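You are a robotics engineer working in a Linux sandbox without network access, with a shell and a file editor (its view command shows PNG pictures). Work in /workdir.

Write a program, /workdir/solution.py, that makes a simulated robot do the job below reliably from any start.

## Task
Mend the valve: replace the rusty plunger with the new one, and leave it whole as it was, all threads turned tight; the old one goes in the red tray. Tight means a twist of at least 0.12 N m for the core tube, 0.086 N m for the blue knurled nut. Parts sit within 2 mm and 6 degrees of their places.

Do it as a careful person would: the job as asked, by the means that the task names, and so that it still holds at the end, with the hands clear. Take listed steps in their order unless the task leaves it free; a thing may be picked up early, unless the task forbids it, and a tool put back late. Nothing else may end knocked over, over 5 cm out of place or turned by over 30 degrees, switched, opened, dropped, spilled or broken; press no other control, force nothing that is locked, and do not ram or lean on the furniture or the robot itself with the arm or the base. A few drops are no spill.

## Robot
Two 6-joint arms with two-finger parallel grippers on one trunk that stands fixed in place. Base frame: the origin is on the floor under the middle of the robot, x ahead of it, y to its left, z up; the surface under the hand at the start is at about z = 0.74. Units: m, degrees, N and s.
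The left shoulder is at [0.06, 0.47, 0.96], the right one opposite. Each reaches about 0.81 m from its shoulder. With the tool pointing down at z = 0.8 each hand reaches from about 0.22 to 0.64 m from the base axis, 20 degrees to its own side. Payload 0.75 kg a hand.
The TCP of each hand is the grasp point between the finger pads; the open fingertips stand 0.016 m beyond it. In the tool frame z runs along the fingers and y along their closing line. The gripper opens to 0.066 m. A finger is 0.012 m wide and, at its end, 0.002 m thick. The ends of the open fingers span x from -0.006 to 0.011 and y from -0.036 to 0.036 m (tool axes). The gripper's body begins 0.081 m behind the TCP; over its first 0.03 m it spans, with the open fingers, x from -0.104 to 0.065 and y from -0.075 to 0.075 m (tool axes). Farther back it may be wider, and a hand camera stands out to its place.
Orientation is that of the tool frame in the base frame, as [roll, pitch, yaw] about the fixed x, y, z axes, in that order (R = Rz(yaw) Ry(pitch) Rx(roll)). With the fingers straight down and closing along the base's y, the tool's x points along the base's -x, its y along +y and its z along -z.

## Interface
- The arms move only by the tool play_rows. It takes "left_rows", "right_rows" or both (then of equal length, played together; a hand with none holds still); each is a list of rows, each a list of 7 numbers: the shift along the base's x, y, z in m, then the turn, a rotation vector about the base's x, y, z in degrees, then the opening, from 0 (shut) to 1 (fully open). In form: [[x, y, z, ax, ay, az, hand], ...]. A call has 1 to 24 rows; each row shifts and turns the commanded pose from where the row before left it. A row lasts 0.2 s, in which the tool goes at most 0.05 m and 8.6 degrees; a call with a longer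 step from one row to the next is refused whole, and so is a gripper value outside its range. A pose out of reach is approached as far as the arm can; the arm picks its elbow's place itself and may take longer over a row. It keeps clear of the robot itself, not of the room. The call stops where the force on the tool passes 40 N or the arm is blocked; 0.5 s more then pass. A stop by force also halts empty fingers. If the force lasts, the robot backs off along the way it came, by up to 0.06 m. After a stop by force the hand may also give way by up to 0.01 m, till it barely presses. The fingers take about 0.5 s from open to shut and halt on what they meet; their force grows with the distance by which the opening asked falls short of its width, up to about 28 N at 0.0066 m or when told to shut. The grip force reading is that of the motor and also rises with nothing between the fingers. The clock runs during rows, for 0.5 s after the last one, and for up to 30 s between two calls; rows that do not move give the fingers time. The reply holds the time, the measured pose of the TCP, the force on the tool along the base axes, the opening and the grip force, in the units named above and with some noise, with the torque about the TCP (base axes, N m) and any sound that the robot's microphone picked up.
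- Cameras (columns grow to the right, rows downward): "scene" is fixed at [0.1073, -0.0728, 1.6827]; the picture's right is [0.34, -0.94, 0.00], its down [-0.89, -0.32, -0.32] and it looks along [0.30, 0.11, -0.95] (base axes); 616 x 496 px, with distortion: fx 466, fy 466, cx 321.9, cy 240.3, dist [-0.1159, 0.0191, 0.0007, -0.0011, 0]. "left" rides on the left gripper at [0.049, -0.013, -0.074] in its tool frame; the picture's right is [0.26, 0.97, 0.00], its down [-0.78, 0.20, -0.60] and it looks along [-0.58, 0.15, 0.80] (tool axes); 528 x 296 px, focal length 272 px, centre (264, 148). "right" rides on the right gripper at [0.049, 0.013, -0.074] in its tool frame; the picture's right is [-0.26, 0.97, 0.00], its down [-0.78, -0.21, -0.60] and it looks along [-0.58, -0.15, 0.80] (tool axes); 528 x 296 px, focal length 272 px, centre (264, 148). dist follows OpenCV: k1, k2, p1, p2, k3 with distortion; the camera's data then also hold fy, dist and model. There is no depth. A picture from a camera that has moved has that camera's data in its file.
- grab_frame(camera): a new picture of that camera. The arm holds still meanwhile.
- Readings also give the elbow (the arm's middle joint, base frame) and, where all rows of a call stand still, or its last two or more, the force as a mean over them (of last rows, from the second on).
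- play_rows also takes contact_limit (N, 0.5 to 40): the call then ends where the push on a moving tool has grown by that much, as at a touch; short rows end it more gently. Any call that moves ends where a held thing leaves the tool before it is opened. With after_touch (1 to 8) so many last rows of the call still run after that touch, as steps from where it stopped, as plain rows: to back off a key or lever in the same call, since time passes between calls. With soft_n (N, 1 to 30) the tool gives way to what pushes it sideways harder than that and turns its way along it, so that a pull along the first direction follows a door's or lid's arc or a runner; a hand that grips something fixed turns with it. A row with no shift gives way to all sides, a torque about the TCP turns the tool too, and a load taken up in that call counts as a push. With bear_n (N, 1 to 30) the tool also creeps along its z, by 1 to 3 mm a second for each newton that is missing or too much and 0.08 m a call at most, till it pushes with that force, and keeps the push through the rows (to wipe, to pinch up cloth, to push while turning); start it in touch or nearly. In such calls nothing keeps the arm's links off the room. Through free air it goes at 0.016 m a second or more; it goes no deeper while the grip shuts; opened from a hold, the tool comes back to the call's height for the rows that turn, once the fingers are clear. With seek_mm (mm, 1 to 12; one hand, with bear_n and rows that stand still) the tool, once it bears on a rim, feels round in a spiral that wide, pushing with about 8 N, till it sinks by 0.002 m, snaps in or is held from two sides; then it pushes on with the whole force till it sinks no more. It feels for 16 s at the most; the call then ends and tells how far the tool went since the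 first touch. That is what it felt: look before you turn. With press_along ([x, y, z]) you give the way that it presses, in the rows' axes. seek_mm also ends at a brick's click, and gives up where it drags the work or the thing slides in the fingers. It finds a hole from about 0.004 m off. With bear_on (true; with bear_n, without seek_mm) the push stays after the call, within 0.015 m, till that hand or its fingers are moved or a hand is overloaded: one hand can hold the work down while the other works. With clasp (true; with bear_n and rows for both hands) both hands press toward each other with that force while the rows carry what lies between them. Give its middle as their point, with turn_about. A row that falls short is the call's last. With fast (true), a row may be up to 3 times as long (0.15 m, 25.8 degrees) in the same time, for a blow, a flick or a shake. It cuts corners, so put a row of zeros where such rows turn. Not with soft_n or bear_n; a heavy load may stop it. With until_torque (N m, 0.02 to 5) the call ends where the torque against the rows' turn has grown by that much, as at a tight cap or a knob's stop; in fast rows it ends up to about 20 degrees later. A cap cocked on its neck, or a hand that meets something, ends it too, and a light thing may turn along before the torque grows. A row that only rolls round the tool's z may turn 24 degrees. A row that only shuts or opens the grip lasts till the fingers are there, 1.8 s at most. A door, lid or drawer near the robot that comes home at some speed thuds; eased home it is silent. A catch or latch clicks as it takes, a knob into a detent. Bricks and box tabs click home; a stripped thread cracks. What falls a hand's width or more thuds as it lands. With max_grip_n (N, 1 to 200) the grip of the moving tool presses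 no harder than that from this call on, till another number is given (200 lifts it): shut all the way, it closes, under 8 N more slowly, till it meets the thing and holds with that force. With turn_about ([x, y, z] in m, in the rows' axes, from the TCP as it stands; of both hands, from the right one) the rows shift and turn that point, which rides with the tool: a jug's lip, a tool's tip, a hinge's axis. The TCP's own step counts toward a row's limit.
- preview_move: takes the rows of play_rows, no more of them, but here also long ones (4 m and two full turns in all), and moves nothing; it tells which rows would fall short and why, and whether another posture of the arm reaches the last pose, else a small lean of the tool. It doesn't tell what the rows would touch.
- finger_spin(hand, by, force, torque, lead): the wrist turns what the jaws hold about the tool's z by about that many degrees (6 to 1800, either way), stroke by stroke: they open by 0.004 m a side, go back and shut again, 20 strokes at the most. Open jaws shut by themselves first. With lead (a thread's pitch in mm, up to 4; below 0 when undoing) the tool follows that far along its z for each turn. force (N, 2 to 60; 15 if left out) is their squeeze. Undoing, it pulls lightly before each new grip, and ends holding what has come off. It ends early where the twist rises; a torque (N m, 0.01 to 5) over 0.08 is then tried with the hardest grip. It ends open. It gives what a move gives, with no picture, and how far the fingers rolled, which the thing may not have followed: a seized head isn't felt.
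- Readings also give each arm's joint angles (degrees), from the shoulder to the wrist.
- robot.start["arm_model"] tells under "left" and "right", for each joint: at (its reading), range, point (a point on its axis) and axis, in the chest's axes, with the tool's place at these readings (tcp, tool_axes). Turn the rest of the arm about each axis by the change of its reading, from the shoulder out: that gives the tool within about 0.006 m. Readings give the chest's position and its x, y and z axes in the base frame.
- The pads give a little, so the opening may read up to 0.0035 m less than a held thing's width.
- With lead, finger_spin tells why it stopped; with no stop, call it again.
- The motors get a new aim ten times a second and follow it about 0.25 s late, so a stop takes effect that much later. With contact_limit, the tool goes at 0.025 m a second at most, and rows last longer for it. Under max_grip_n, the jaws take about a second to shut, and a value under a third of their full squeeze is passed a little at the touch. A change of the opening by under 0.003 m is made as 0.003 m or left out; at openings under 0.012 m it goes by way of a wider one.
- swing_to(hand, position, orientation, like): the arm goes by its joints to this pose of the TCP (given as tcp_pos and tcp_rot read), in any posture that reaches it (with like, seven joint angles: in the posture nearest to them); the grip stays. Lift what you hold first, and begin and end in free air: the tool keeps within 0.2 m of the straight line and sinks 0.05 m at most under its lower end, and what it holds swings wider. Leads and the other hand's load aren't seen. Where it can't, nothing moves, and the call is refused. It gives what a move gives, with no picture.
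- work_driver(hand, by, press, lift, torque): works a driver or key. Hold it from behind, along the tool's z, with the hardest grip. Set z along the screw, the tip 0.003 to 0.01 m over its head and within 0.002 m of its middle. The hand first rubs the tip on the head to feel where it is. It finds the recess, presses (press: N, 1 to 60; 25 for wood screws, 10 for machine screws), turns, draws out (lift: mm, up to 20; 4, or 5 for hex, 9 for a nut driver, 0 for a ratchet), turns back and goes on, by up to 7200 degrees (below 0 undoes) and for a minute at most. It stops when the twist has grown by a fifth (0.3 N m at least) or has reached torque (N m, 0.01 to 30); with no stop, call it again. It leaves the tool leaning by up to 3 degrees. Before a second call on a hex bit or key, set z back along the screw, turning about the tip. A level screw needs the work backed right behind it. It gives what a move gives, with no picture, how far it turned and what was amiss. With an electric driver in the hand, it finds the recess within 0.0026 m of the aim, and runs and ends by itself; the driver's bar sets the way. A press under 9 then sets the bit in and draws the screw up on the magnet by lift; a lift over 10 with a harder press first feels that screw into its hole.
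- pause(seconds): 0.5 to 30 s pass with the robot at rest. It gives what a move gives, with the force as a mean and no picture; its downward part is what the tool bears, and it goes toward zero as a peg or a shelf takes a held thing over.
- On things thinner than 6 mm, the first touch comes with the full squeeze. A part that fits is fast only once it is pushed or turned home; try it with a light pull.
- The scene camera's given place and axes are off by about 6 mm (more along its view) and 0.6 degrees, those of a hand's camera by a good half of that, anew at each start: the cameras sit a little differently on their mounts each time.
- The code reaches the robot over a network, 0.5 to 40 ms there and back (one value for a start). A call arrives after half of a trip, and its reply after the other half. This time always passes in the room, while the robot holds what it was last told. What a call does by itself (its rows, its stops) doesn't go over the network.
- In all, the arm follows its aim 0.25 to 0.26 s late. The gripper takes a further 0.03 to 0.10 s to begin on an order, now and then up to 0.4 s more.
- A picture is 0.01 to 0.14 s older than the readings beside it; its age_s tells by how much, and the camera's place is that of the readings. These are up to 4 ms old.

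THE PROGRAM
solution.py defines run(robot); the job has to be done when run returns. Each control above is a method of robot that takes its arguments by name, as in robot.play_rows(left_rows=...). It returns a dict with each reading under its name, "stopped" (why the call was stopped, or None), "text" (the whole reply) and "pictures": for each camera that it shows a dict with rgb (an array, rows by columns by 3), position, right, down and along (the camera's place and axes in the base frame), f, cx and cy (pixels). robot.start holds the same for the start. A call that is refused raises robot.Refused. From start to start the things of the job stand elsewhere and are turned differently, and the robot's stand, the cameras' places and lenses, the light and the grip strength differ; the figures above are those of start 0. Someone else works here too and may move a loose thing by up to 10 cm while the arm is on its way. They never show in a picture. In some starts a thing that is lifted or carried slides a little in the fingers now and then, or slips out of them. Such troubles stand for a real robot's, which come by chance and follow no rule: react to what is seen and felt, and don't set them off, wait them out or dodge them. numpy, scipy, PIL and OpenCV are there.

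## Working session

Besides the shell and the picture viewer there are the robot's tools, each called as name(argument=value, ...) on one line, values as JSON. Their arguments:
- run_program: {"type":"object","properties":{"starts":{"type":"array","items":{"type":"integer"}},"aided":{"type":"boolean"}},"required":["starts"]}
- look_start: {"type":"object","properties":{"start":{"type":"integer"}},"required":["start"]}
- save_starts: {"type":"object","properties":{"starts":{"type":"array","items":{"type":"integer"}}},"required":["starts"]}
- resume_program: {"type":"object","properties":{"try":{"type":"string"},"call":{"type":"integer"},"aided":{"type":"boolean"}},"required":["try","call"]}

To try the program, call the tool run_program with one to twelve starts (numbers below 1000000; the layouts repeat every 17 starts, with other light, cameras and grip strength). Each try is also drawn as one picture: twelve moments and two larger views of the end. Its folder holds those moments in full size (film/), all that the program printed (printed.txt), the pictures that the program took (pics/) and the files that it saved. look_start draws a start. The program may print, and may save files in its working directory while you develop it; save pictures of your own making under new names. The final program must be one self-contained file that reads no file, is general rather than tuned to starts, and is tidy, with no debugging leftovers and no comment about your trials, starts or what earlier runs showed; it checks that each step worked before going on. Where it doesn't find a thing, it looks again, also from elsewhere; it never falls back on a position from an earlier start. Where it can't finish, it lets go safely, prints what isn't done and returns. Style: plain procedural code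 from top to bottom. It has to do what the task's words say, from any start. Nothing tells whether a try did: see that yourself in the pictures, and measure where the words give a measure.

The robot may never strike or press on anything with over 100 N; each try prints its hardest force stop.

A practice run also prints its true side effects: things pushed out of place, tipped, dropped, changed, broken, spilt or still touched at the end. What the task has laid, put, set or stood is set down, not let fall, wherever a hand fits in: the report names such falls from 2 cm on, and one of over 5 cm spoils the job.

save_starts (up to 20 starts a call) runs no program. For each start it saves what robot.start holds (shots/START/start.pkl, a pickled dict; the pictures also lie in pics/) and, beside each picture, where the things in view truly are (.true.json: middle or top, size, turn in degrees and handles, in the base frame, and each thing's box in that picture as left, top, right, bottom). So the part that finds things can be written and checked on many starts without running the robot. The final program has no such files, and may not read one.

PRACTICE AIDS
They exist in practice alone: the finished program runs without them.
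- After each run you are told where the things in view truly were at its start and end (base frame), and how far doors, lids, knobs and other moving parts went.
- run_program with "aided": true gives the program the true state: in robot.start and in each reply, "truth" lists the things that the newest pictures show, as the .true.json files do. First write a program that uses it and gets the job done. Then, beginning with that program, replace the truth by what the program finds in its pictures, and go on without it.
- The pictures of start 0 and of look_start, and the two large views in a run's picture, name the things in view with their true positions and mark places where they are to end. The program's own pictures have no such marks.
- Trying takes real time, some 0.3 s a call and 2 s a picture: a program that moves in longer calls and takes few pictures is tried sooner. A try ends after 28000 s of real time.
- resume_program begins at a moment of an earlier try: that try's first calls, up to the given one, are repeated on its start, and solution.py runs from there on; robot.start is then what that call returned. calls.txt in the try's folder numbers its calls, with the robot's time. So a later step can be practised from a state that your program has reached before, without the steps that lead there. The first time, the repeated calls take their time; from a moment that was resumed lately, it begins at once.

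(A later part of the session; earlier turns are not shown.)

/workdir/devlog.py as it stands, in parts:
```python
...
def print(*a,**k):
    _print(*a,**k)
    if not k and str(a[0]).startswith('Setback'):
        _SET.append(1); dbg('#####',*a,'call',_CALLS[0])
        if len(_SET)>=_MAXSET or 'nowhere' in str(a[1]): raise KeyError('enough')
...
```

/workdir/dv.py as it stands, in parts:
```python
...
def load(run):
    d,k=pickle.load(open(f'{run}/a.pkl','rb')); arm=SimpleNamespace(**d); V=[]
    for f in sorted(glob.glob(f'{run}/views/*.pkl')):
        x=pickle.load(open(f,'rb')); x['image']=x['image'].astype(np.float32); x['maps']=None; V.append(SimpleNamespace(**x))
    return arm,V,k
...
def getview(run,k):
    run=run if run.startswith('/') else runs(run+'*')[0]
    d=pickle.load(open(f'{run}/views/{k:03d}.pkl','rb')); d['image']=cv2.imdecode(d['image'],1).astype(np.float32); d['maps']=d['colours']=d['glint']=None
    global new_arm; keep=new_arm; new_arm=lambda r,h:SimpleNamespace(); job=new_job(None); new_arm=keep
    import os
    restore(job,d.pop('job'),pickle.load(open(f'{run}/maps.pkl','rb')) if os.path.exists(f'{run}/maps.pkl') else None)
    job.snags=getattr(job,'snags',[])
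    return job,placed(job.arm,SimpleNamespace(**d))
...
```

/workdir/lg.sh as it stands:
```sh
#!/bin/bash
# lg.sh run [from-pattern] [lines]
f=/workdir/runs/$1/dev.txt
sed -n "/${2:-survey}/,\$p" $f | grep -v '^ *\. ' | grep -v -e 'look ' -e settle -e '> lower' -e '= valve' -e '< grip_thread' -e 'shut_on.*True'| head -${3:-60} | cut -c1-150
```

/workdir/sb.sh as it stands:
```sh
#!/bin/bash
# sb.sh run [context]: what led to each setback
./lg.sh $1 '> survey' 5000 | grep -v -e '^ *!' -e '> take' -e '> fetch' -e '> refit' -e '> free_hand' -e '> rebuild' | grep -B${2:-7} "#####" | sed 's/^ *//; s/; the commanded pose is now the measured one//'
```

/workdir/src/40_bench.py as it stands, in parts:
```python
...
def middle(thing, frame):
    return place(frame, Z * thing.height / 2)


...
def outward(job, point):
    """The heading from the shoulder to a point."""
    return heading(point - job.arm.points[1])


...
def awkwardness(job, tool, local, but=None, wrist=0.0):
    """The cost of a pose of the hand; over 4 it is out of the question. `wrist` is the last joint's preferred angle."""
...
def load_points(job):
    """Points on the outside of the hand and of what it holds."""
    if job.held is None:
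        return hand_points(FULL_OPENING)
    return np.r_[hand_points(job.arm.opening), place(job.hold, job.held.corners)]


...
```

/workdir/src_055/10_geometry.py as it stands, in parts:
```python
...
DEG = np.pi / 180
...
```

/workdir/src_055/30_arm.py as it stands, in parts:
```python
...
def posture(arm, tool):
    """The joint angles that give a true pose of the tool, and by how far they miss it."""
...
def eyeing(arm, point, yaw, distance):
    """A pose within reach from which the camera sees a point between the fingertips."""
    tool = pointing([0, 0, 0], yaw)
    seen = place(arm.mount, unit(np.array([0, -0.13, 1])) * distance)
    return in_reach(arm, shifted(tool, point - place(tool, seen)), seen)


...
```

run_program(starts=[146,147,148,149,150,151,152,153,154,159,160,162], aided=true)

```text
start 146: the program ran to its end; ended at 1441 s after 1064 calls; force stops 0; side effects: none; picture: runs/060_start146/film.png
truly, at the start (base frame, m): new plunger middle [0.277, 0.113, 0.763], turned 133.0 degrees; black coil middle [0.425, 0.151, 0.834], turned -90.0 degrees; core tube middle [0.425, 0.155, 0.83], turned -90.0 degrees; blue knurled nut middle [0.425, 0.155, 0.86], turned -90.0 degrees; reject tray top [0.504, 0.019, 0.744], turned -129.0 degrees; plunger holder middle [0.395, -0.035, 0.75], turned -90.0 degrees; red tray middle [0.504, 0.019, 0.752], turned -129.0 degrees; red lead middle [0.333, -0.311, 0.745]; blue lead middle [0.363, -0.323, 0.746]
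truly, at the end (base frame, m): black coil middle [0.425, 0.151, 0.834], turned -88.0 degrees; core tube middle [0.425, 0.155, 0.83], turned 16.0 degrees; blue knurled nut middle [0.425, 0.155, 0.86], turned -61.0 degrees; red lead middle [0.333, -0.311, 0.745]; blue lead middle [0.363, -0.323, 0.746]; blue plug middle [0.386, -0.373, 0.747], turned -90.0 degrees; red plug middle [0.386, -0.419, 0.747], turned -90.0 degrees; plunger holder middle [0.395, -0.035, 0.75], turned -90.0 degrees
Setback: induced drop of core tube in park/put_down
Setback: induced drop of spring in put_down/lower
The valve is mended.

start 147: the program ran to its end; ended at 1713 s after 1178 calls; force stops 0; side effects: none; picture: runs/060_start147/film.png
truly, at the start (base frame, m): new plunger middle [0.456, 0.086, 0.763], turned -62.0 degrees; black coil middle [0.375, 0.051, 0.834], turned -90.0 degrees; core tube middle [0.375, 0.055, 0.83], turned -90.0 degrees; blue knurled nut middle [0.375, 0.055, 0.86], turned -90.0 degrees; reject tray top [0.449, -0.067, 0.744], turned 91.0 degrees; plunger holder middle [0.345, -0.135, 0.75], turned -90.0 degrees; red tray middle [0.449, -0.067, 0.752], turned 91.0 degrees; valve leaflet middle [0.678, -0.028, 0.873], turned -88.0 degrees; red lead middle [0.283, -0.411, 0.745]; blue lead middle [0.313, -0.423, 0.746]; blue plug middle [0.336, -0.473, 0.747], turned -90.0 degrees
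truly, at the end (base frame, m): black coil middle [0.375, 0.051, 0.834], turned -90.0 degrees; core tube middle [0.375, 0.055, 0.83], turned 25.0 degrees; blue knurled nut middle [0.375, 0.055, 0.86], turned -61.0 degrees; rusty plunger middle [0.446, -0.067, 0.767], turned -123.0 degrees; reject tray top [0.449, -0.067, 0.744], turned 91.0 degrees; red lead middle [0.283, -0.411, 0.745]; blue lead middle [0.313, -0.423, 0.746]; blue plug middle [0.336, -0.473, 0.747], turned -90.0 degrees; red plug middle [0.336, -0.519, 0.747], turned -90.0 degrees; plunger holder middle [0.345, -0.135, 0.75], turned -90.0 degrees; red tray middle [0.449, -0.067, 0.752], turned 91.0 degrees
Setback: induced drop of spring in park/put_down
Setback: induced drop of core tube in refit/insert
Setback: the coil is not where it was
The valve is mended.

start 148: the program ran to its end; ended at 2335 s after 1536 calls; force stops 0; side effects: none; picture: runs/060_start148/film.png
truly, at the start (base frame, m): new plunger middle [0.358, 0.293, 0.747], turned -89.0 degrees; black coil middle [0.425, 0.251, 0.834], turned -90.0 degrees; core tube middle [0.425, 0.255, 0.83], turned -90.0 degrees; blue knurled nut middle [0.425, 0.255, 0.86], turned -90.0 degrees; reject tray top [0.491, 0.087, 0.744], turned 96.0 degrees; red plug middle [0.386, -0.319, 0.747], turned -90.0 degrees; blue plug middle [0.386, -0.273, 0.747], turned -90.0 degrees; blue lead middle [0.363, -0.223, 0.746]; red lead middle [0.333, -0.211, 0.745]; wiring chart middle [0.734, -0.345, 0.873], turned -90.0 degrees; plunger holder middle [0.395, 0.065, 0.75], turned -90.0 degrees; red tray middle [0.491, 0.087, 0.752], turned 96.0 degrees
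truly, at the end (base frame, m): black coil middle [0.425, 0.251, 0.834], turned -90.0 degrees; core tube middle [0.425, 0.255, 0.83], turned -93.0 degrees; blue knurled nut middle [0.425, 0.255, 0.86], turned -56.0 degrees; rusty plunger middle [0.49, 0.087, 0.767], turned 171.0 degrees; reject tray top [0.491, 0.087, 0.744], turned 96.0 degrees; red plug middle [0.386, -0.319, 0.747], turned -90.0 degrees; blue plug middle [0.386, -0.273, 0.747], turned -90.0 degrees; blue lead middle [0.363, -0.223, 0.746]; red lead middle [0.333, -0.211, 0.745]
Setback: induced drop of coil in park/put_down
Setback: induced drop of core tube in unscrew/draw_up
Setback: stopped in row 6 (left hand): the held thing left the tool; the commanded pose is now the measured one
Setback: stopped in row 1 (left hand): the held thing left the tool; the commanded pose is now the measured one
Setback: the spring isn't in its place
Setback: the coil met something on its way down
Setback: the coil met something on its way down
Setback: the coil met something on its way down
Setback: the coil met something on its way down
The valve is mended.

start 149: the program ran to its end; ended at 1454 s after 1076 calls; force stops 0; side effects: none; picture: runs/060_start149/film.png
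truly, at the start (base frame, m): new plunger middle [0.365, 0.025, 0.763], turned 104.0 degrees; black coil middle [0.375, 0.151, 0.834], turned -90.0 degrees; core tube middle [0.375, 0.155, 0.83], turned -90.0 degrees; blue knurled nut middle [0.375, 0.155, 0.86], turned -90.0 degrees; reject tray top [0.471, 0.11, 0.744], turned 64.0 degrees; plunger holder middle [0.345, -0.035, 0.75], turned -90.0 degrees; red tray middle [0.471, 0.11, 0.752], turned 64.0 degrees; valve leaflet middle [0.705, 0.075, 0.873], turned -91.0 degrees; red lead middle [0.283, -0.311, 0.745]; blue lead middle [0.313, -0.323, 0.746]
truly, at the end (base frame, m): black coil middle [0.375, 0.151, 0.834], turned -92.0 degrees; core tube middle [0.375, 0.155, 0.83], turned 15.0 degrees; blue knurled nut middle [0.375, 0.155, 0.86], turned -51.0 degrees; rusty plunger middle [0.472, 0.108, 0.767], turned -88.0 degrees; reject tray top [0.471, 0.11, 0.744], turned 64.0 degrees; blue lead middle [0.313, -0.323, 0.746]; red lead middle [0.283, -0.311, 0.745]; blue plug middle [0.336, -0.373, 0.747], turned -90.0 degrees; red plug middle [0.336, -0.419, 0.747], turned -90.0 degrees; plunger holder middle [0.345, -0.035, 0.75], turned -90.0 degrees
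Setback: induced drop of nut in park/put_down
Setback: induced drop of coil in insert/lower
Setback: the nut is not where it was
The valve is mended.

start 150: the program ran to its end; ended at 1545 s after 1112 calls; force stops 0; side effects: none; picture: runs/060_start150/film.png
truly, at the start (base frame, m): new plunger middle [0.465, 0.023, 0.763], turned -151.0 degrees; black coil middle [0.375, 0.151, 0.834], turned -90.0 degrees; core tube middle [0.375, 0.155, 0.83], turned -90.0 degrees; blue knurled nut middle [0.375, 0.155, 0.86], turned -90.0 degrees; reject tray top [0.381, -0.124, 0.744], turned -176.0 degrees; plunger holder middle [0.345, -0.035, 0.75], turned -90.0 degrees; red tray middle [0.381, -0.124, 0.752], turned -176.0 degrees; valve leaflet middle [0.611, 0.123, 0.873], turned -96.0 degrees; red lead middle [0.283, -0.311, 0.745]; blue lead middle [0.313, -0.323, 0.746]; blue plug middle [0.336, -0.373, 0.747], turned -90.0 degrees
truly, at the end (base frame, m): black coil middle [0.375, 0.151, 0.834], turned -90.0 degrees; core tube middle [0.375, 0.155, 0.83], turned 27.0 degrees; blue knurled nut middle [0.375, 0.155, 0.86], turned -47.0 degrees; rusty plunger middle [0.382, -0.128, 0.767], turned -150.0 degrees; reject tray top [0.381, -0.124, 0.744], turned -176.0 degrees; blue lead middle [0.313, -0.323, 0.746]; red lead middle [0.283, -0.311, 0.745]; blue plug middle [0.336, -0.373, 0.747], turned -90.0 degrees; red plug middle [0.336, -0.419, 0.747], turned -90.0 degrees; red tray middle [0.381, -0.124, 0.752], turned -176.0 degrees; plunger holder middle [0.345, -0.035, 0.75], turned -90.0 degrees
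Setback: induced drop of coil in park/is_clear
Setback: induced drop of spring in take/draw_up
The valve is mended.

start 151: the program ran to its end; ended at 1541 s after 1097 calls; force stops 0; side effects: none; picture: runs/060_start151/film.png
truly, at the start (base frame, m): new plunger middle [0.283, -0.074, 0.763], turned 60.0 degrees; black coil middle [0.375, 0.151, 0.834], turned -90.0 degrees; core tube middle [0.375, 0.155, 0.83], turned -90.0 degrees; blue knurled nut middle [0.375, 0.155, 0.86], turned -90.0 degrees; reject tray top [0.465, -0.035, 0.744], turned -90.0 degrees; plunger holder middle [0.345, -0.035, 0.75], turned -90.0 degrees; red tray middle [0.465, -0.035, 0.752], turned -90.0 degrees; red lead middle [0.283, -0.311, 0.745]; blue lead middle [0.313, -0.323, 0.746]; blue plug middle [0.336, -0.373, 0.747], turned -90.0 degrees; valve leaflet middle [0.675, 0.1, 0.873], turned -77.0 degrees; red plug middle [0.336, -0.419, 0.747], turned -90.0 degrees
truly, at the end (base frame, m): black coil middle [0.375, 0.151, 0.834], turned -90.0 degrees; core tube middle [0.375, 0.155, 0.83], turned 28.0 degrees; blue knurled nut middle [0.375, 0.155, 0.86], turned -53.0 degrees; rusty plunger middle [0.467, -0.038, 0.767], turned -135.0 degrees; reject tray top [0.465, -0.035, 0.744], turned -90.0 degrees; blue lead middle [0.313, -0.323, 0.746]; red lead middle [0.283, -0.311, 0.745]; blue plug middle [0.336, -0.373, 0.747], turned -90.0 degrees; red plug middle [0.336, -0.419, 0.747], turned -90.0 degrees; plunger holder middle [0.345, -0.035, 0.75], turned -90.0 degrees
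Setback: induced drop of coil in park/is_clear
Setback: induced drop of spring in take/draw_up
Setback: the core tube is not where it was
The valve is mended.

start 152: the program ran to its end; ended at 1689 s after 1191 calls; force stops 0; side effects: none; picture: runs/060_start152/film.png
truly, at the start (base frame, m): new plunger middle [0.397, 0.223, 0.747], turned -45.0 degrees; black coil middle [0.37, 0.16, 0.834], turned -45.0 degrees; core tube middle [0.368, 0.163, 0.83], turned -45.0 degrees; blue knurled nut middle [0.368, 0.163, 0.86], turned -45.0 degrees; reject tray top [0.51, 0.122, 0.744], turned -93.0 degrees; plunger holder middle [0.481, 0.007, 0.75], turned -45.0 degrees; red tray middle [0.51, 0.122, 0.752], turned -93.0 degrees; valve leaflet middle [0.591, 0.382, 0.873], turned -42.0 degrees
truly, at the end (base frame, m): black coil middle [0.37, 0.16, 0.834], turned -45.0 degrees; core tube middle [0.368, 0.163, 0.83], turned 116.0 degrees; blue knurled nut middle [0.368, 0.163, 0.86], turned -9.0 degrees; rusty plunger middle [0.51, 0.121, 0.751], turned -135.0 degrees; reject tray top [0.51, 0.122, 0.744], turned -94.0 degrees; valve leaflet middle [0.591, 0.382, 0.873], turned -42.0 degrees
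Setback: induced drop of core tube in park/is_clear
Setback: stopped in row 4 (left hand): the held thing left the tool; the commanded pose is now the measured one
Setback: induced drop of rusty plunger in discard
Setback: stopped in row 4 (left hand): the held thing left the tool; the commanded pose is now the measured one
The valve is mended.

start 153: the program crashed; ended at 968 s after 672 calls; force stops 0; side effects: none; picture: runs/060_start153/film.png
truly, at the start (base frame, m): new plunger middle [0.305, -0.085, 0.763], turned 8.0 degrees; black coil middle [0.425, 0.101, 0.834], turned -90.0 degrees; core tube middle [0.425, 0.105, 0.83], turned -90.0 degrees; blue knurled nut middle [0.425, 0.105, 0.86], turned -90.0 degrees; reject tray top [0.524, 0.091, 0.744], turned 9.0 degrees; plunger holder middle [0.395, -0.085, 0.75], turned -90.0 degrees; red tray middle [0.524, 0.091, 0.752], turned 9.0 degrees; red lead middle [0.333, -0.361, 0.745]; blue lead middle [0.363, -0.373, 0.746]; blue plug middle [0.386, -0.423, 0.747], turned -90.0 degrees; valve leaflet middle [0.727, 0.028, 0.873], turned -96.0 degrees
truly, at the end (base frame, m): new plunger middle [0.425, 0.105, 0.805], turned 32.0 degrees; plunger spring middle [0.525, 0.221, 0.748], turned -77.0 degrees; black coil middle [0.298, 0.059, 0.76], turned -59.0 degrees; core tube middle [0.317, 0.188, 0.774], turned -135.0 degrees; blue knurled nut middle [0.423, 0.238, 0.747], turned -179.0 degrees; rusty plunger middle [0.525, 0.089, 0.767], turned -90.0 degrees; reject tray top [0.524, 0.091, 0.744], turned 9.0 degrees; red tray middle [0.524, 0.091, 0.752], turned 9.0 degrees; valve leaflet middle [0.727, 0.028, 0.873], turned -96.0 degrees; red lead middle [0.333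, -0.361, 0.745]; blue lead middle [0.363, -0.373, 0.746]; blue plug middle [0.386, -0.423, 0.747], turned -90.0 degrees; red plug middle [0.386, -0.469, 0.747], turned -90.0 degrees; plunger holder middle [0.395, -0.085, 0.75], turned -90.0 degrees
Setback: induced drop of spring in park/is_clear
Setback: induced drop of rusty plunger in take/draw_up
Setback: the spring hasn't stayed where it was put
Traceback (most recent call last):
  File "solution.py", line 2111, in run
    _run2(R())
    ~~~~~^^^^^
  File "solution.py", line 2082, in run
    try: _run(robot)
         ~~~~^^^^^^^
  File "solution.py", line 1988, in run
    while steps and persevere(job, *steps[0][1:]):
                    ~~~~~~~~~^^^^^^^^^^^^^^^^^^^^
  File "solution.py", line 1968, in persevere
    step(job)
    ~~~~^^^^^
  File "solution.py", line 2045, in g
    try: r=f(*a,**k)
           ~^^^^^^^^
  File "solution.py", line 1937, in rebuild
    refit(job, part)
    ~~~~~^^^^^^^^^^^
  File "solution.py", line 2045, in g
    try: r=f(*a,**k)
           ~^^^^^^^^
  File "solution.py", line 1900, in refit
    locate(job, part)
    ~~~~~~^^^^^^^^^^^
  File "solution.py", line 1294, in locate
    if not (thing.seat is not None and over_valve and in_valve(job, thing, 0.5) or hunt(job, thing)):
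                                                                                   ~~~~^^^^^^^^^^^^
  File "solution.py", line 2045, in g
    try: r=f(*a,**k)
           ~^^^^^^^^
  File "solution.py", line 1198, in hunt
    or handled and (in_valve(job, thing, 0.5) or on_valve(job, thing))
                                                 ~~~~~~~~^^^^^^^^^^^^
  File "solution.py", line 2045, in g
    try: r=f(*a,**k)
           ~^^^^^^^^
  File "solution.py", line 1273, in on_valve
    found = perch(part, views, top)
  File "solution.py", line 2045, in g
    try: r=f(*a,**k)
           ~^^^^^^^^
  File "solution.py", line 1260, in perch
    guesses = search_jointly(views, part.solids, [shifted(turn, top - middle(part, turn)) for turn in turns],
  File "solution.py", line 377, in search_jointly
    results.append((scores.max(), shifted(frame, offsets[scores.argmax()])))
                    ^^^^^^^^^^
AttributeError: 'int' object has no attribute 'max'

start 154: the program ran to its end; ended at 1529 s after 1063 calls; force stops 0; side effects: none; picture: runs/060_start154/film.png
truly, at the start (base frame, m): new plunger middle [0.475, 0.166, 0.763], turned -125.0 degrees; black coil middle [0.375, 0.151, 0.834], turned -90.0 degrees; core tube middle [0.375, 0.155, 0.83], turned -90.0 degrees; blue knurled nut middle [0.375, 0.155, 0.86], turned -90.0 degrees; reject tray top [0.449, 0.016, 0.744], turned -129.0 degrees; plunger holder middle [0.345, -0.035, 0.75], turned -90.0 degrees; red tray middle [0.449, 0.016, 0.752], turned -129.0 degrees; red lead middle [0.283, -0.311, 0.745]; blue lead middle [0.313, -0.323, 0.746]; valve leaflet middle [0.673, 0.138, 0.873], turned -94.0 degrees; blue plug middle [0.336, -0.373, 0.747], turned -90.0 degrees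; red plug middle [0.336, -0.419, 0.747], turned -90.0 degrees
truly, at the end (base frame, m): black coil middle [0.375, 0.151, 0.834], turned -91.0 degrees; core tube middle [0.375, 0.155, 0.83], turned 89.0 degrees; blue knurled nut middle [0.375, 0.155, 0.86], turned -82.0 degrees; rusty plunger middle [0.451, 0.015, 0.767], turned -75.0 degrees; blue lead middle [0.313, -0.323, 0.746]; blue plug middle [0.336, -0.373, 0.747], turned -90.0 degrees; red lead middle [0.283, -0.311, 0.745]; red plug middle [0.336, -0.419, 0.747], turned -90.0 degrees; plunger holder middle [0.345, -0.035, 0.75], turned -90.0 degrees
Setback: induced drop of coil in park/put_down
Setback: induced drop of core tube in park/is_clear
Setback: the nut is not where it was
The valve is mended.

start 159: the program ran to its end; ended at 1767 s after 1213 calls; force stops 0; side effects: none; picture: runs/060_start159/film.png
truly, at the start (base frame, m): new plunger middle [0.328, -0.07, 0.763], turned 57.0 degrees; black coil middle [0.425, 0.101, 0.834], turned -90.0 degrees; core tube middle [0.425, 0.105, 0.83], turned -90.0 degrees; blue knurled nut middle [0.425, 0.105, 0.86], turned -90.0 degrees; reject tray top [0.5, -0.051, 0.744], turned 78.0 degrees; plunger holder middle [0.395, -0.085, 0.75], turned -90.0 degrees; red tray middle [0.5, -0.051, 0.752], turned 78.0 degrees; red lead middle [0.333, -0.361, 0.745]; blue lead middle [0.363, -0.373, 0.746]; blue plug middle [0.386, -0.423, 0.747], turned -90.0 degrees; valve leaflet middle [0.747, 0.046, 0.873], turned -95.0 degrees
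truly, at the end (base frame, m): black coil middle [0.425, 0.101, 0.834], turned -89.0 degrees; core tube middle [0.425, 0.105, 0.83], turned 2.0 degrees; blue knurled nut middle [0.425, 0.105, 0.86], turned -56.0 degrees; rusty plunger middle [0.509, -0.03, 0.767], turned -139.0 degrees; reject tray top [0.5, -0.051, 0.744], turned 78.0 degrees; red lead middle [0.333, -0.361, 0.745]; blue lead middle [0.363, -0.373, 0.746]; blue plug middle [0.386, -0.423, 0.747], turned -90.0 degrees; red plug middle [0.386, -0.469, 0.747], turned -90.0 degrees; plunger holder middle [0.395, -0.085, 0.75], turned -90.0 degrees
Setback: the coil met something on its way down
Setback: induced drop of spring in park/is_clear
Setback: induced drop of rusty plunger in discard/put_down
The valve is mended.

start 160: the program ran to its end; ended at 1831 s after 1368 calls; force stops 0; side effects: none; picture: runs/060_start160/film.png
truly, at the start (base frame, m): new plunger middle [0.236, -0.053, 0.763], turned 177.0 degrees; black coil middle [0.375, 0.051, 0.834], turned -90.0 degrees; core tube middle [0.375, 0.055, 0.83], turned -90.0 degrees; blue knurled nut middle [0.375, 0.055, 0.86], turned -90.0 degrees; reject tray top [0.459, -0.047, 0.744], turned 59.0 degrees; plunger holder middle [0.345, -0.135, 0.75], turned -90.0 degrees; red tray middle [0.459, -0.047, 0.752], turned 59.0 degrees; valve leaflet middle [0.697, -0.052, 0.873], turned -92.0 degrees; red lead middle [0.283, -0.411, 0.745]
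truly, at the end (base frame, m): black coil middle [0.375, 0.051, 0.834], turned -92.0 degrees; core tube middle [0.375, 0.055, 0.83], turned -48.0 degrees; blue knurled nut middle [0.375, 0.055, 0.86], turned -61.0 degrees; rusty plunger middle [0.459, -0.048, 0.767], turned -91.0 degrees; reject tray top [0.459, -0.047, 0.744], turned 59.0 degrees; red lead middle [0.283, -0.411, 0.745]; blue lead middle [0.313, -0.423, 0.746]; blue plug middle [0.336, -0.473, 0.747], turned -90.0 degrees; red plug middle [0.336, -0.519, 0.747], turned -90.0 degrees; plunger holder middle [0.345, -0.135, 0.75], turned -90.0 degrees
Setback: stopped in row 3 (left hand): the held thing left the tool; the commanded pose is now the measured one
Setback: stopped in row 5 (left hand): the held thing left the tool; the commanded pose is now the measured one
Setback: stopped in row 6 (left hand): the held thing left the tool; the commanded pose is now the measured one
Setback: induced drop of core tube in park/is_clear
The valve is mended.

start 162: the program ran to its end; ended at 1832 s after 1231 calls; force stops 0; side effects: none; picture: runs/060_start162/film.png
truly, at the start (base frame, m): new plunger middle [0.358, 0.055, 0.763], turned -42.0 degrees; black coil middle [0.425, 0.001, 0.834], turned -90.0 degrees; core tube middle [0.425, 0.005, 0.83], turned -90.0 degrees; blue knurled nut middle [0.425, 0.005, 0.86], turned -90.0 degrees; reject tray top [0.508, -0.123, 0.744], turned 121.0 degrees; plunger holder middle [0.395, -0.185, 0.75], turned -90.0 degrees; red tray middle [0.508, -0.123, 0.752], turned 121.0 degrees; red lead middle [0.333, -0.461, 0.745]; blue lead middle [0.363, -0.473, 0.746]; valve leaflet middle [0.74, -0.074, 0.873], turned -83.0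 degrees
truly, at the end (base frame, m): black coil middle [0.425, 0.002, 0.834], turned -89.0 degrees; core tube middle [0.425, 0.005, 0.83], turned -92.0 degrees; blue knurled nut middle [0.425, 0.005, 0.86], turned 2.0 degrees; rusty plunger middle [0.502, -0.108, 0.767], turned -121.0 degrees; reject tray top [0.508, -0.123, 0.744], turned 121.0 degrees; red lead middle [0.333, -0.461, 0.745]; blue lead middle [0.363, -0.473, 0.746]; plunger holder middle [0.395, -0.185, 0.75], turned -90.0 degrees; blue plug middle [0.386, -0.523, 0.747], turned -90.0 degrees; red plug middle [0.386, -0.569, 0.747], turned -90.0 degrees; red tray middle [0.508, -0.123, 0.752], turned 121.0 degrees
Setback: induced drop of nut in park/put_down
Setback: induced drop of spring in park/put_down
Setback: the coil is not where it was
The valve is mended.
```

```bash
cd /workdir; ./lg.sh 060_start153 '> refit spring' 70; echo; ./sb.sh 060_start159 8 | head -12; grep -B16 "#####.*coil met" runs/060_start159/dev.txt | cut -c1-150 | sed 's/^ *//'
```

```text
  > refit spring call 631
    > fetch spring 0 call 631
      > shift spring call 631
        = best_hold spring -> (9.572, <[11.8  0.  18.3] z[-82   0 -57] y180>)
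        = best_hold spring -> (1.301, <[11.8  0.  18.3] z[-82   0 -57] y180>)
        > take spring <[11.8  0.  18.3] z[-82   0 -57] y180> call 631
          > grasp spring <[11.8  0.  18.3] z[-82   0 -57] y180> call 631
            = convincing fit 0.66 m0.33 n37 <[363.9 255.9 747.8] z[ 94 -35   0] y7> 0.26 -> True
            = convincing fit 0.69 m0.36 n64 <[365.  255.8 747.6] z[ 94 -34   0] y-17> 0.26 -> True
            < lower 0.0004837
          < grasp <[11.3  1.5 19.7] z[-82   0 -57] y180>
        > park  call 648
            = hold spring True <[12.   0.1 19.1] z[-82   0 -57] y-180> chg [ 0.7  0.1 -0.6  0.   0.4 -0. ]
          = is_clear <[526.7 206.9 741.6] z[  0   0 100] y-45> -> True
          > put_down <[526.7 206.9 741.6] z[  0   0 100] y-45> call 652
            < lower 0.01091
            = convincing fit 0.58 m0.42 n65 <[536.2 199.6 741.5] z[  1   0 100] y-48> 0.26 -> True
        > examine spring call 671
          = leads spring -> 
        < examine False
      ! shift the spring hasn't stayed where it was put
    ! fetch the spring hasn't stayed where it was put
  ! refit the spring hasn't stayed where it was put
! rebuild the spring hasn't stayed where it was put
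##### Setback: the spring hasn't stayed where it was put call 671
> free_hand  call 671
> rebuild  call 672
  > refit new plunger call 672
  > refit spring call 672
    > hunt spring call 672
      > recognise spring call 672
        = leads spring -> 
      < recognise False
      > recognise spring call 672
        = leads spring -> 
      < recognise False
      > in_valve spring 0.5 call 672
      < in_valve False
      > on_valve spring call 672

< lower -0.0007966
< grasp <[ 4.6  0.4 23.4] z[  -1    0 -100] y180>
> draw_up <[423.2  91.6 836.6] z[   0   -1 -100] y89> 0.054 call 191
> park  call 212
= hold coil True <[ 4.   0.3 22.2] z[  -1    0 -100] y-180> chg [-0.6  0.3 -1.2  0.   0.1  0. ]
= is_clear <[293.5  56.  739. ] z[  0   0 100] y-60> -> True
> put_down <[293.5  56.  739. ] z[  0   0 100] y-60> call 216
< lower 0.01976
##### Setback: the coil met something on its way down call 222
--
= match fit 0.68 m0.00 n40 <[423.1  96.2 818.9] z[  0   0 100] y88>
< in_valve True
.  342.7 [294.9  53.8 904.2] tilt [ 0.1 -0.3] q6 1 F [-2.1, 4.8, -2.0] Tz -0.1 op 0.038 30.5  
look 28 call 216
= hold coil True <[ 4.   0.3 22.2] z[  -1    0 -100] y-180> chg [-0.6  0.3 -1.2  0.   0.1  0. ]
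= is_clear <[293.5  56.  739. ] z[  0   0 100] y-60> -> True
> put_down <[293.5  56.  739. ] z[  0   0 100] y-60> call 216
.  344.1 [296.7  50.9 902.2] tilt [ 0.6 -1. ] q6 1 F [0.3, 0.1, -1.0] Tz -0.04 op 0.038 30.7  
.  345.6 [293.7  54.9 787.8] tilt [ 0.2 -0.5] q6 1 F [0.6, -0.5, -0.6] Tz -0.02 op 0.038 30.6  
> lower <[295.1  52.5 754.3] z[   1   -1 -100] y120> call 218
.  346.7 [293.3  54.6 778.9] tilt [ 0.4 -0.5] q6 1 F [0.4, -1.3, 0.0] Tz -0.09 op 0.038 30.6  
.  347.9 [294.   53.  774.3] tilt [ 0.7 -1. ] q6 1 F [-0.5, 0.5, 4.0] Tz -0.05 op 0.038 31.0  
.  349.0 [295.3  51.3 773.9] tilt [ 1.  -1.4] q6 1 F [-0.4, 1.0, 9.0] Tz -0.07 op 0.038 30.9  
.  350.1 [296.7  49.  774.1] tilt [ 1.  -1.3] q6 2 F [-2.9, 5.3, 9.3] Tz -0.08 op 0.038 31.0  
< lower 0.01976
! put_down the coil met something on its way down
! park the coil met something on its way down
! strip the coil met something on its way down
##### Setback: the coil met something on its way down call 222
```

```bash
cd /workdir; ./sb.sh 060_start148 8 | cut -c1-140
```

```text
> grasp coil <[ 3.6  0.  25. ] z[   0    0 -100] y180> call 180
< lower 0.0004773
< grasp <[ 3.4 -0.8 24.3] z[   0    0 -100] y180>
> draw_up <[430.  250.2 839.9] z[  -1    0 -100] y91> 0.054 call 197
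> park  call 217
= hold coil True <[ 3.5  0.3 23.5] z[  -1    0 -100] y-180> chg [ 0.1  0.3 -0.8 -0.2  0.6  0. ]
= is_clear <[324.5 168.2 741.6] z[  0   0 100] y-45> -> True
> put_down <[324.5 168.2 741.6] z[  0   0 100] y-45> call 221
##### Setback: induced drop of coil in park/put_down call 225
--
= match fit 0.73 m0.00 n322 <[429.8 253.6 799. ] z[  1   0 100] y156>
> grip_thread core tube -2.793 call 295
= match fit 0.74 m0.00 n316 <[429.9 253.4 800.4] z[  1   0 100] y155>
= comes_off  -> False
> grip_thread core tube -2.793 call 306
= match fit 0.73 m0.00 n328 <[429.7 253.5 801.4] z[  1   0 100] y155>
= comes_off  -> True
> draw_up <[430.5 253.  827.7] z[  -2   -1 -100] y-53> 0.045 call 320
##### Setback: induced drop of core tube in unscrew/draw_up call 332
--
> in_valve core tube 0.5 call 341
= match fit 0.61 m0.00 n168 <[429.5 253.3 802.1] z[  0   0 100] y151>
= match fit 0.66 m0.00 n170 <[429.9 253.2 801.5] z[  0   0 100] y150>
< in_valve True
> unscrew core tube call 349
> grip_thread core tube -2.793 call 349
< lower 0.00042
= match fit 0.76 m0.00 n325 <[429.9 253.7 802. ] z[  1   0 100] y-150>
##### Setback: stopped in row 6 (left hand): the held thing left the tool call 375
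##### Setback: stopped in row 1 (left hand): the held thing left the tool call 376
--
> put_down <[529.5 348.2 741.6] z[  0   0 100] y15> call 429
< lower 0.006971
= convincing fit 0.63 m0.59 n175 <[530.4 348.3 740.6] z[ -1  -1 100] y15> 0.26 -> True
> in_valve spring 0.4 call 447
= match fit 0.23 m0.00 n46 <[429.5 254.1 821.7] z[  0   0 100] y90>
= match fit 0.28 m0.00 n42 <[428.5 252.6 820.6] z[  0   0 100] y90>
= match fit 0.24 m0.00 n48 <[428.8 252.7 821.9] z[  0   0 100] y90>
< in_valve False
##### Setback: the spring isn't in its place call 460
--
= convincing fit 0.60 m0.37 n181 <[304.6 166.4 761.1] z[100  -1   0] y-91> 0.26 -> True
< lower 0.0001065
< grasp <[ -0.5 -19.2   9.3] z[  0 100   0] y180>
> park  call 1077
= hold coil True <[ -4.3 -19.4  18.5] z[  0 100   0] y-180> chg [-3.8  0.1  9.1 -0.   5.9  0. ]
= is_clear <[335.6 388.3 760.9] z[ 97 -26   0] y165> -> True
> put_down <[335.6 388.3 760.9] z[ 97 -26   0] y165> call 1081
< lower 0.0176
##### Setback: the coil met something on its way down call 1090
> park  call 1092
= hold coil True <[ -4.5 -19.1  21.7] z[  0 100   0] y-180> chg [-0.2  0.3  3.2 -0.  -0.   0. ]
= is_clear <[305.  338.2 760.9] z[100   0   0] y180> -> True
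> put_down <[305.  338.2 760.9] z[100   0   0] y180> call 1096
< lower 0.01559
##### Setback: the coil met something on its way down call 1106
> park  call 1108
= hold coil True <[ -4.6 -19.2  21.2] z[  0 100   0] y-180> chg [-0.1 -0.1 -0.5 -0.1 -1.2  0. ]
= is_clear <[519.7 331.3 760.9] z[50 87  0] y-120> -> True
> put_down <[519.7 331.3 760.9] z[50 87  0] y-120> call 1112
< lower 0.01668
##### Setback: the coil met something on its way down call 1121
> park  call 1123
= hold coil True <[ -4.9 -19.2  21.3] z[  0 100   0] y-180> chg [-0.3 -0.   0.1 -0.1 -0.   0. ]
= is_clear <[335.  383.2 760.9] z[100   0   0] y180> -> True
> put_down <[335.  383.2 760.9] z[100   0   0] y180> call 1127
< lower 0.01565
##### Setback: the coil met something on its way down call 1138
```

```bash
cd /workdir; ./lg.sh 060_start159 '#####.*coil met' 8; cat > t84.py <<'E'
from dv import *
n=len(glob.glob('/workdir/runs/060_start153/views/*.pkl'))
for k in range(n-6,n):
    job,v=getview('060_start153',k); print(k,v.stack[-2:],job.arm.joints/DEG,(job.arm.errors/DEG))
arm=job.arm; print(arm.limits.T/DEG)
point=middle(job.spring,job.spring.pose)
for yaw in np.arange(-150,151,30)*DEG:
    t=eyeing(arm,point,outward(job,point)+yaw,.19); j,m=posture(arm,t); print(round(yaw/DEG),j/DEG,round(m,4),round(awkwardness(job,t,load_points(job)),1))
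E
python t84.py; sed -n '/> put_down <\[526.7/,/examine/p' runs/060_start153/dev.txt | cut -c1-140 | sed 's/^ *//'
```

```text
##### Setback: the coil met something on its way down call 222
> free_hand  call 222
  > park  call 224
      = hold coil True <[ 5.3  0.6 34. ] z[  -3    0 -100] y-180> chg [ 1.3  0.3 11.8  0.   0.9  0.1]
    = is_clear <[318.5 181.  739. ] z[  0   0 100] y-60> -> True
    > put_down <[318.5 181.  739. ] z[  0   0 100] y-60> call 228
      < lower 0.01376
      = convincing fit 0.49 m0.40 n211 <[319.6 182.2 739.7] z[ -2   1 100] y-60> 0.26 -> True
61 ['refit', 'insert'] [46.2  42.15 67.26 -4.46 72.4  -0.65] [-0.    0.27 -1.35  4.35  0.11  1.91]
62 ['refit', 'in_valve'] [ 43.08  37.58  71.87  -4.32  71.77 -94.58] [-0.    0.27 -1.35  4.35  0.11  1.91]
63 ['take', 'grasp'] [31.24 38.48 78.85  2.1  97.91  7.92] [-0.    0.27 -1.35  4.35  0.11  1.91]
64 ['take', 'grasp'] [31.5  47.99 79.22  1.75 88.59  6.93] [-0.    0.27 -1.35  4.35  0.11  1.91]
65 ['park', 'is_clear'] [30.84 33.78 82.42 -4.54 64.67 -0.28] [-0.    0.27 -1.35  4.35  0.11  1.91]
66 ['park', 'put_down'] [  22.21   37.36  114.64  134.65   29.52 -157.99] [-0.    0.27 -1.35  4.35  0.11  1.91]
[[-175. -104.    2. -175. -105. -175.]
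 [ 175.   70.  178.  175.  126.  175.]]
-150 [ 26.46  52.51  48.48 175.   -78.98  26.95] 0.0243 23.7
-120 [ 25.21  47.57  57.96 175.   -74.45  55.71] 0.024 23.2
-90 [ 25.03  42.61  67.34 175.   -70.05  85.54] 0.0237 22.6
-60 [ 26.09  38.67  74.7  175.   -66.67 116.6 ] 0.0234 22.3
-30 [ 28.19  36.47  78.74 175.   -64.84 148.69] 0.0234 22.2
0 [  30.7    36.37   78.93  175.    -64.61 -175.  ] 0.023 22.2
30 [  32.81   38.64   74.74  175.    -66.67 -146.71] 0.0238 22.5
60 [  33.88   42.58   67.4   175.    -70.05 -115.65] 0.0241 22.9
90 [ 33.71  47.53  58.03 175.   -74.44 -85.82] 0.0244 23.4
120 [ 32.47  52.48  48.54 175.   -78.96 -57.05] 0.0246 23.9
150 [ 30.55  55.85  41.99 175.   -82.12 -28.97] 0.0246 24.2
> put_down <[526.7 206.9 741.6] z[  0   0 100] y-45> call 652
.  937.0 [479.2 220.5 868.5] tilt [0.1 0.2] q6 -0 F [0.7, 0.0, -2.5] Tz -0.07 op 0.0121 9.0  
.  947.5 [519.4 214.  864.8] tilt [ 33.5 -33.2] q6 -142 F [4.9, -1.2, -3.0] Tz -0.03 op 0.0121 9.8  
.  949.6 [520.5 214.4 791.3] tilt [ 33.9 -33.1] q6 -161 F [-1.8, 1.9, 1.8] Tz 0.05 op 0.0121 9.3  
> lower <[520.3 213.2 755.3] z[ 58 -58 -57] y135> call 656
.  950.7 [521.8 212.2 786.3] tilt [ 33.8 -33.6] q6 -162 F [-2.0, 0.7, 1.7] Tz 0.07 op 0.0121 9.1  
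.  951.9 [521.4 212.9 778.6] tilt [ 33.5 -33.4] q6 -162 F [-2.7, 1.3, 3.0] Tz -0.05 op 0.0121 8.7  
.  953.0 [520.2 212.  772. ] tilt [ 33.  -33.5] q6 -162 F [-3.5, 1.9, 2.3] Tz 0.08 op 0.0121 9.5  
.  954.1 [520.3 212.4 770.3] tilt [ 33.  -33.4] q6 -162 F [-1.0, 0.5, 1.8] Tz 0.02 op 0.0121 9.1  
.  955.2 [519.6 212.8 766.6] tilt [ 33.  -33.4] q6 -162 F [-1.0, 0.9, 1.2] Tz 0.06 op 0.0121 9.3  
.  956.3 [519.8 212.8 766.4] tilt [ 33.  -33.4] q6 -162 F [-3.0, 1.0, 1.8] Tz 0.06 op 0.0121 9.3  
.  957.5 [521.3 213.1 766.2] tilt [ 33.4 -33.2] q6 -163 F [-1.1, 1.0, 4.0] Tz 0.03 op 0.0121 9.4  
.  958.6 [520.9 212.1 766.2] tilt [ 33.1 -33.6] q6 -163 F [-0.1, 0.2, 3.2] Tz 0.0 op 0.0121 8.5  
.  959.7 [521.2 212.  766.1] tilt [ 33.1 -33.5] q6 -162 F [-2.3, 1.6, 6.7] Tz -0.02 op 0.0121 9.2  
.  960.8 [522.1 211.8 766.2] tilt [ 33.2 -33.4] q6 -162 F [-1.5, 0.6, 6.1] Tz -0.01 op 0.0121 8.9  
< lower 0.01091
.  961.9 [523.2 211.3 766.7] tilt [ 33.2 -33.4] q6 -162 F [-2.2, 0.7, 1.1] Tz -0.01 op 0.0121 9.3  
.  963.0 [522.8 211.3 766.4] tilt [ 33.  -33.4] q6 -162 F [-1.8, -0.6, -0.4] Tz -0.01 op 0.0241 0.1  
.  964.4 [523.4 210.3 784.6] tilt [ 32.8 -33.6] q6 -158 F [2.9, -1.3, -3.9] Tz -0.04 op 0.0241 0.1  
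.  965.5 [522.9 211.2 783.9] tilt [ 32.7 -33.4] q6 -158 F [1.9, -1.9, -4.1] Tz 0.09 op 0.0241 0.0  
look 66 call 671
= convincing fit 0.58 m0.42 n65 <[536.2 199.6 741.5] z[  1   0 100] y-48> 0.26 -> True
> examine spring call 671
```

```bash
cd /workdir; cat > t85.py <<'E'
import glob,pickle,numpy as np
from types import SimpleNamespace
A=[]
for r in sorted(glob.glob('runs/05[134]*')+glob.glob('runs/060*')):
    for f in sorted(glob.glob(r+'/views/*.pkl')):
        d=pickle.load(open(f,'rb')); A.append((r[5:],f[-7:-4],d['stack'][-2:],np.degrees(d['joints']).round()))
print(len(A))
for a in sorted(A,key=lambda a:-abs(a[3][3]))[:14]: print(*a)
print()
for a in sorted(A,key=lambda a:a[3][4])[:8]: print(*a)
E
python t85.py
```

```text
4893
060_start153 066 ['park', 'put_down'] [  22.   37.  115.  135.   30. -158.]
060_start148 078 ['take', 'grasp'] [  48.   20.  144. -112.   31.  158.]
051_start114 051 ['take', 'grasp'] [  48.   20.  143. -111.   32.  158.]
054_start131 061 ['take', 'grasp'] [  49.   20.  143. -109.   32.  157.]
051_start106 085 ['park', 'put_down'] [  36.   27.  130.  108.   46. -150.]
053_start128 074 ['take', 'grasp'] [ 50.  29. 117. -90.  32. -52.]
060_start159 072 ['take', 'grasp'] [ 38.  46.  90. -90.  31. 116.]
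054_start131 084 ['take', 'grasp'] [  -0.   18.  147.   86.   39. -153.]
051_start103 068 ['discard', 'put_down'] [ 62.  42.  90. -83.  38. -67.]
053_start128 073 ['take', 'grasp'] [ 50.  24. 116. -81.  34. -61.]
051_start114 050 ['take', 'grasp'] [ 61.  -1. 151. -79.  36. 135.]
060_start159 065 ['discard', 'put_down'] [ 60.  53.  68. -78.  40. -80.]
054_start131 060 ['take', 'grasp'] [ 62.  -1. 150. -77.  36. 134.]
060_start148 077 ['take', 'grasp'] [ 61.  -1. 151. -77.  36. 134.]

051_start94 055 ['take', 'grasp'] [ 51.  32.  96.  46.   9. -55.]
053_start128 063 ['discard'] [47. 54. 59. 66. 25. 99.]
053_start125 041 ['discard'] [ 47.  39.  77.  14.  29. -24.]
060_start153 066 ['park', 'put_down'] [  22.   37.  115.  135.   30. -158.]
051_start102 066 ['recognise', 'examine'] [ 48.  65.  42. -10.  31.  66.]
054_start132 067 ['park', 'put_down'] [ 31.  29. 111. -74.  31. 109.]
060_start148 078 ['take', 'grasp'] [  48.   20.  144. -112.   31.  158.]
060_start159 072 ['take', 'grasp'] [ 38.  46.  90. -90.  31. 116.]
```

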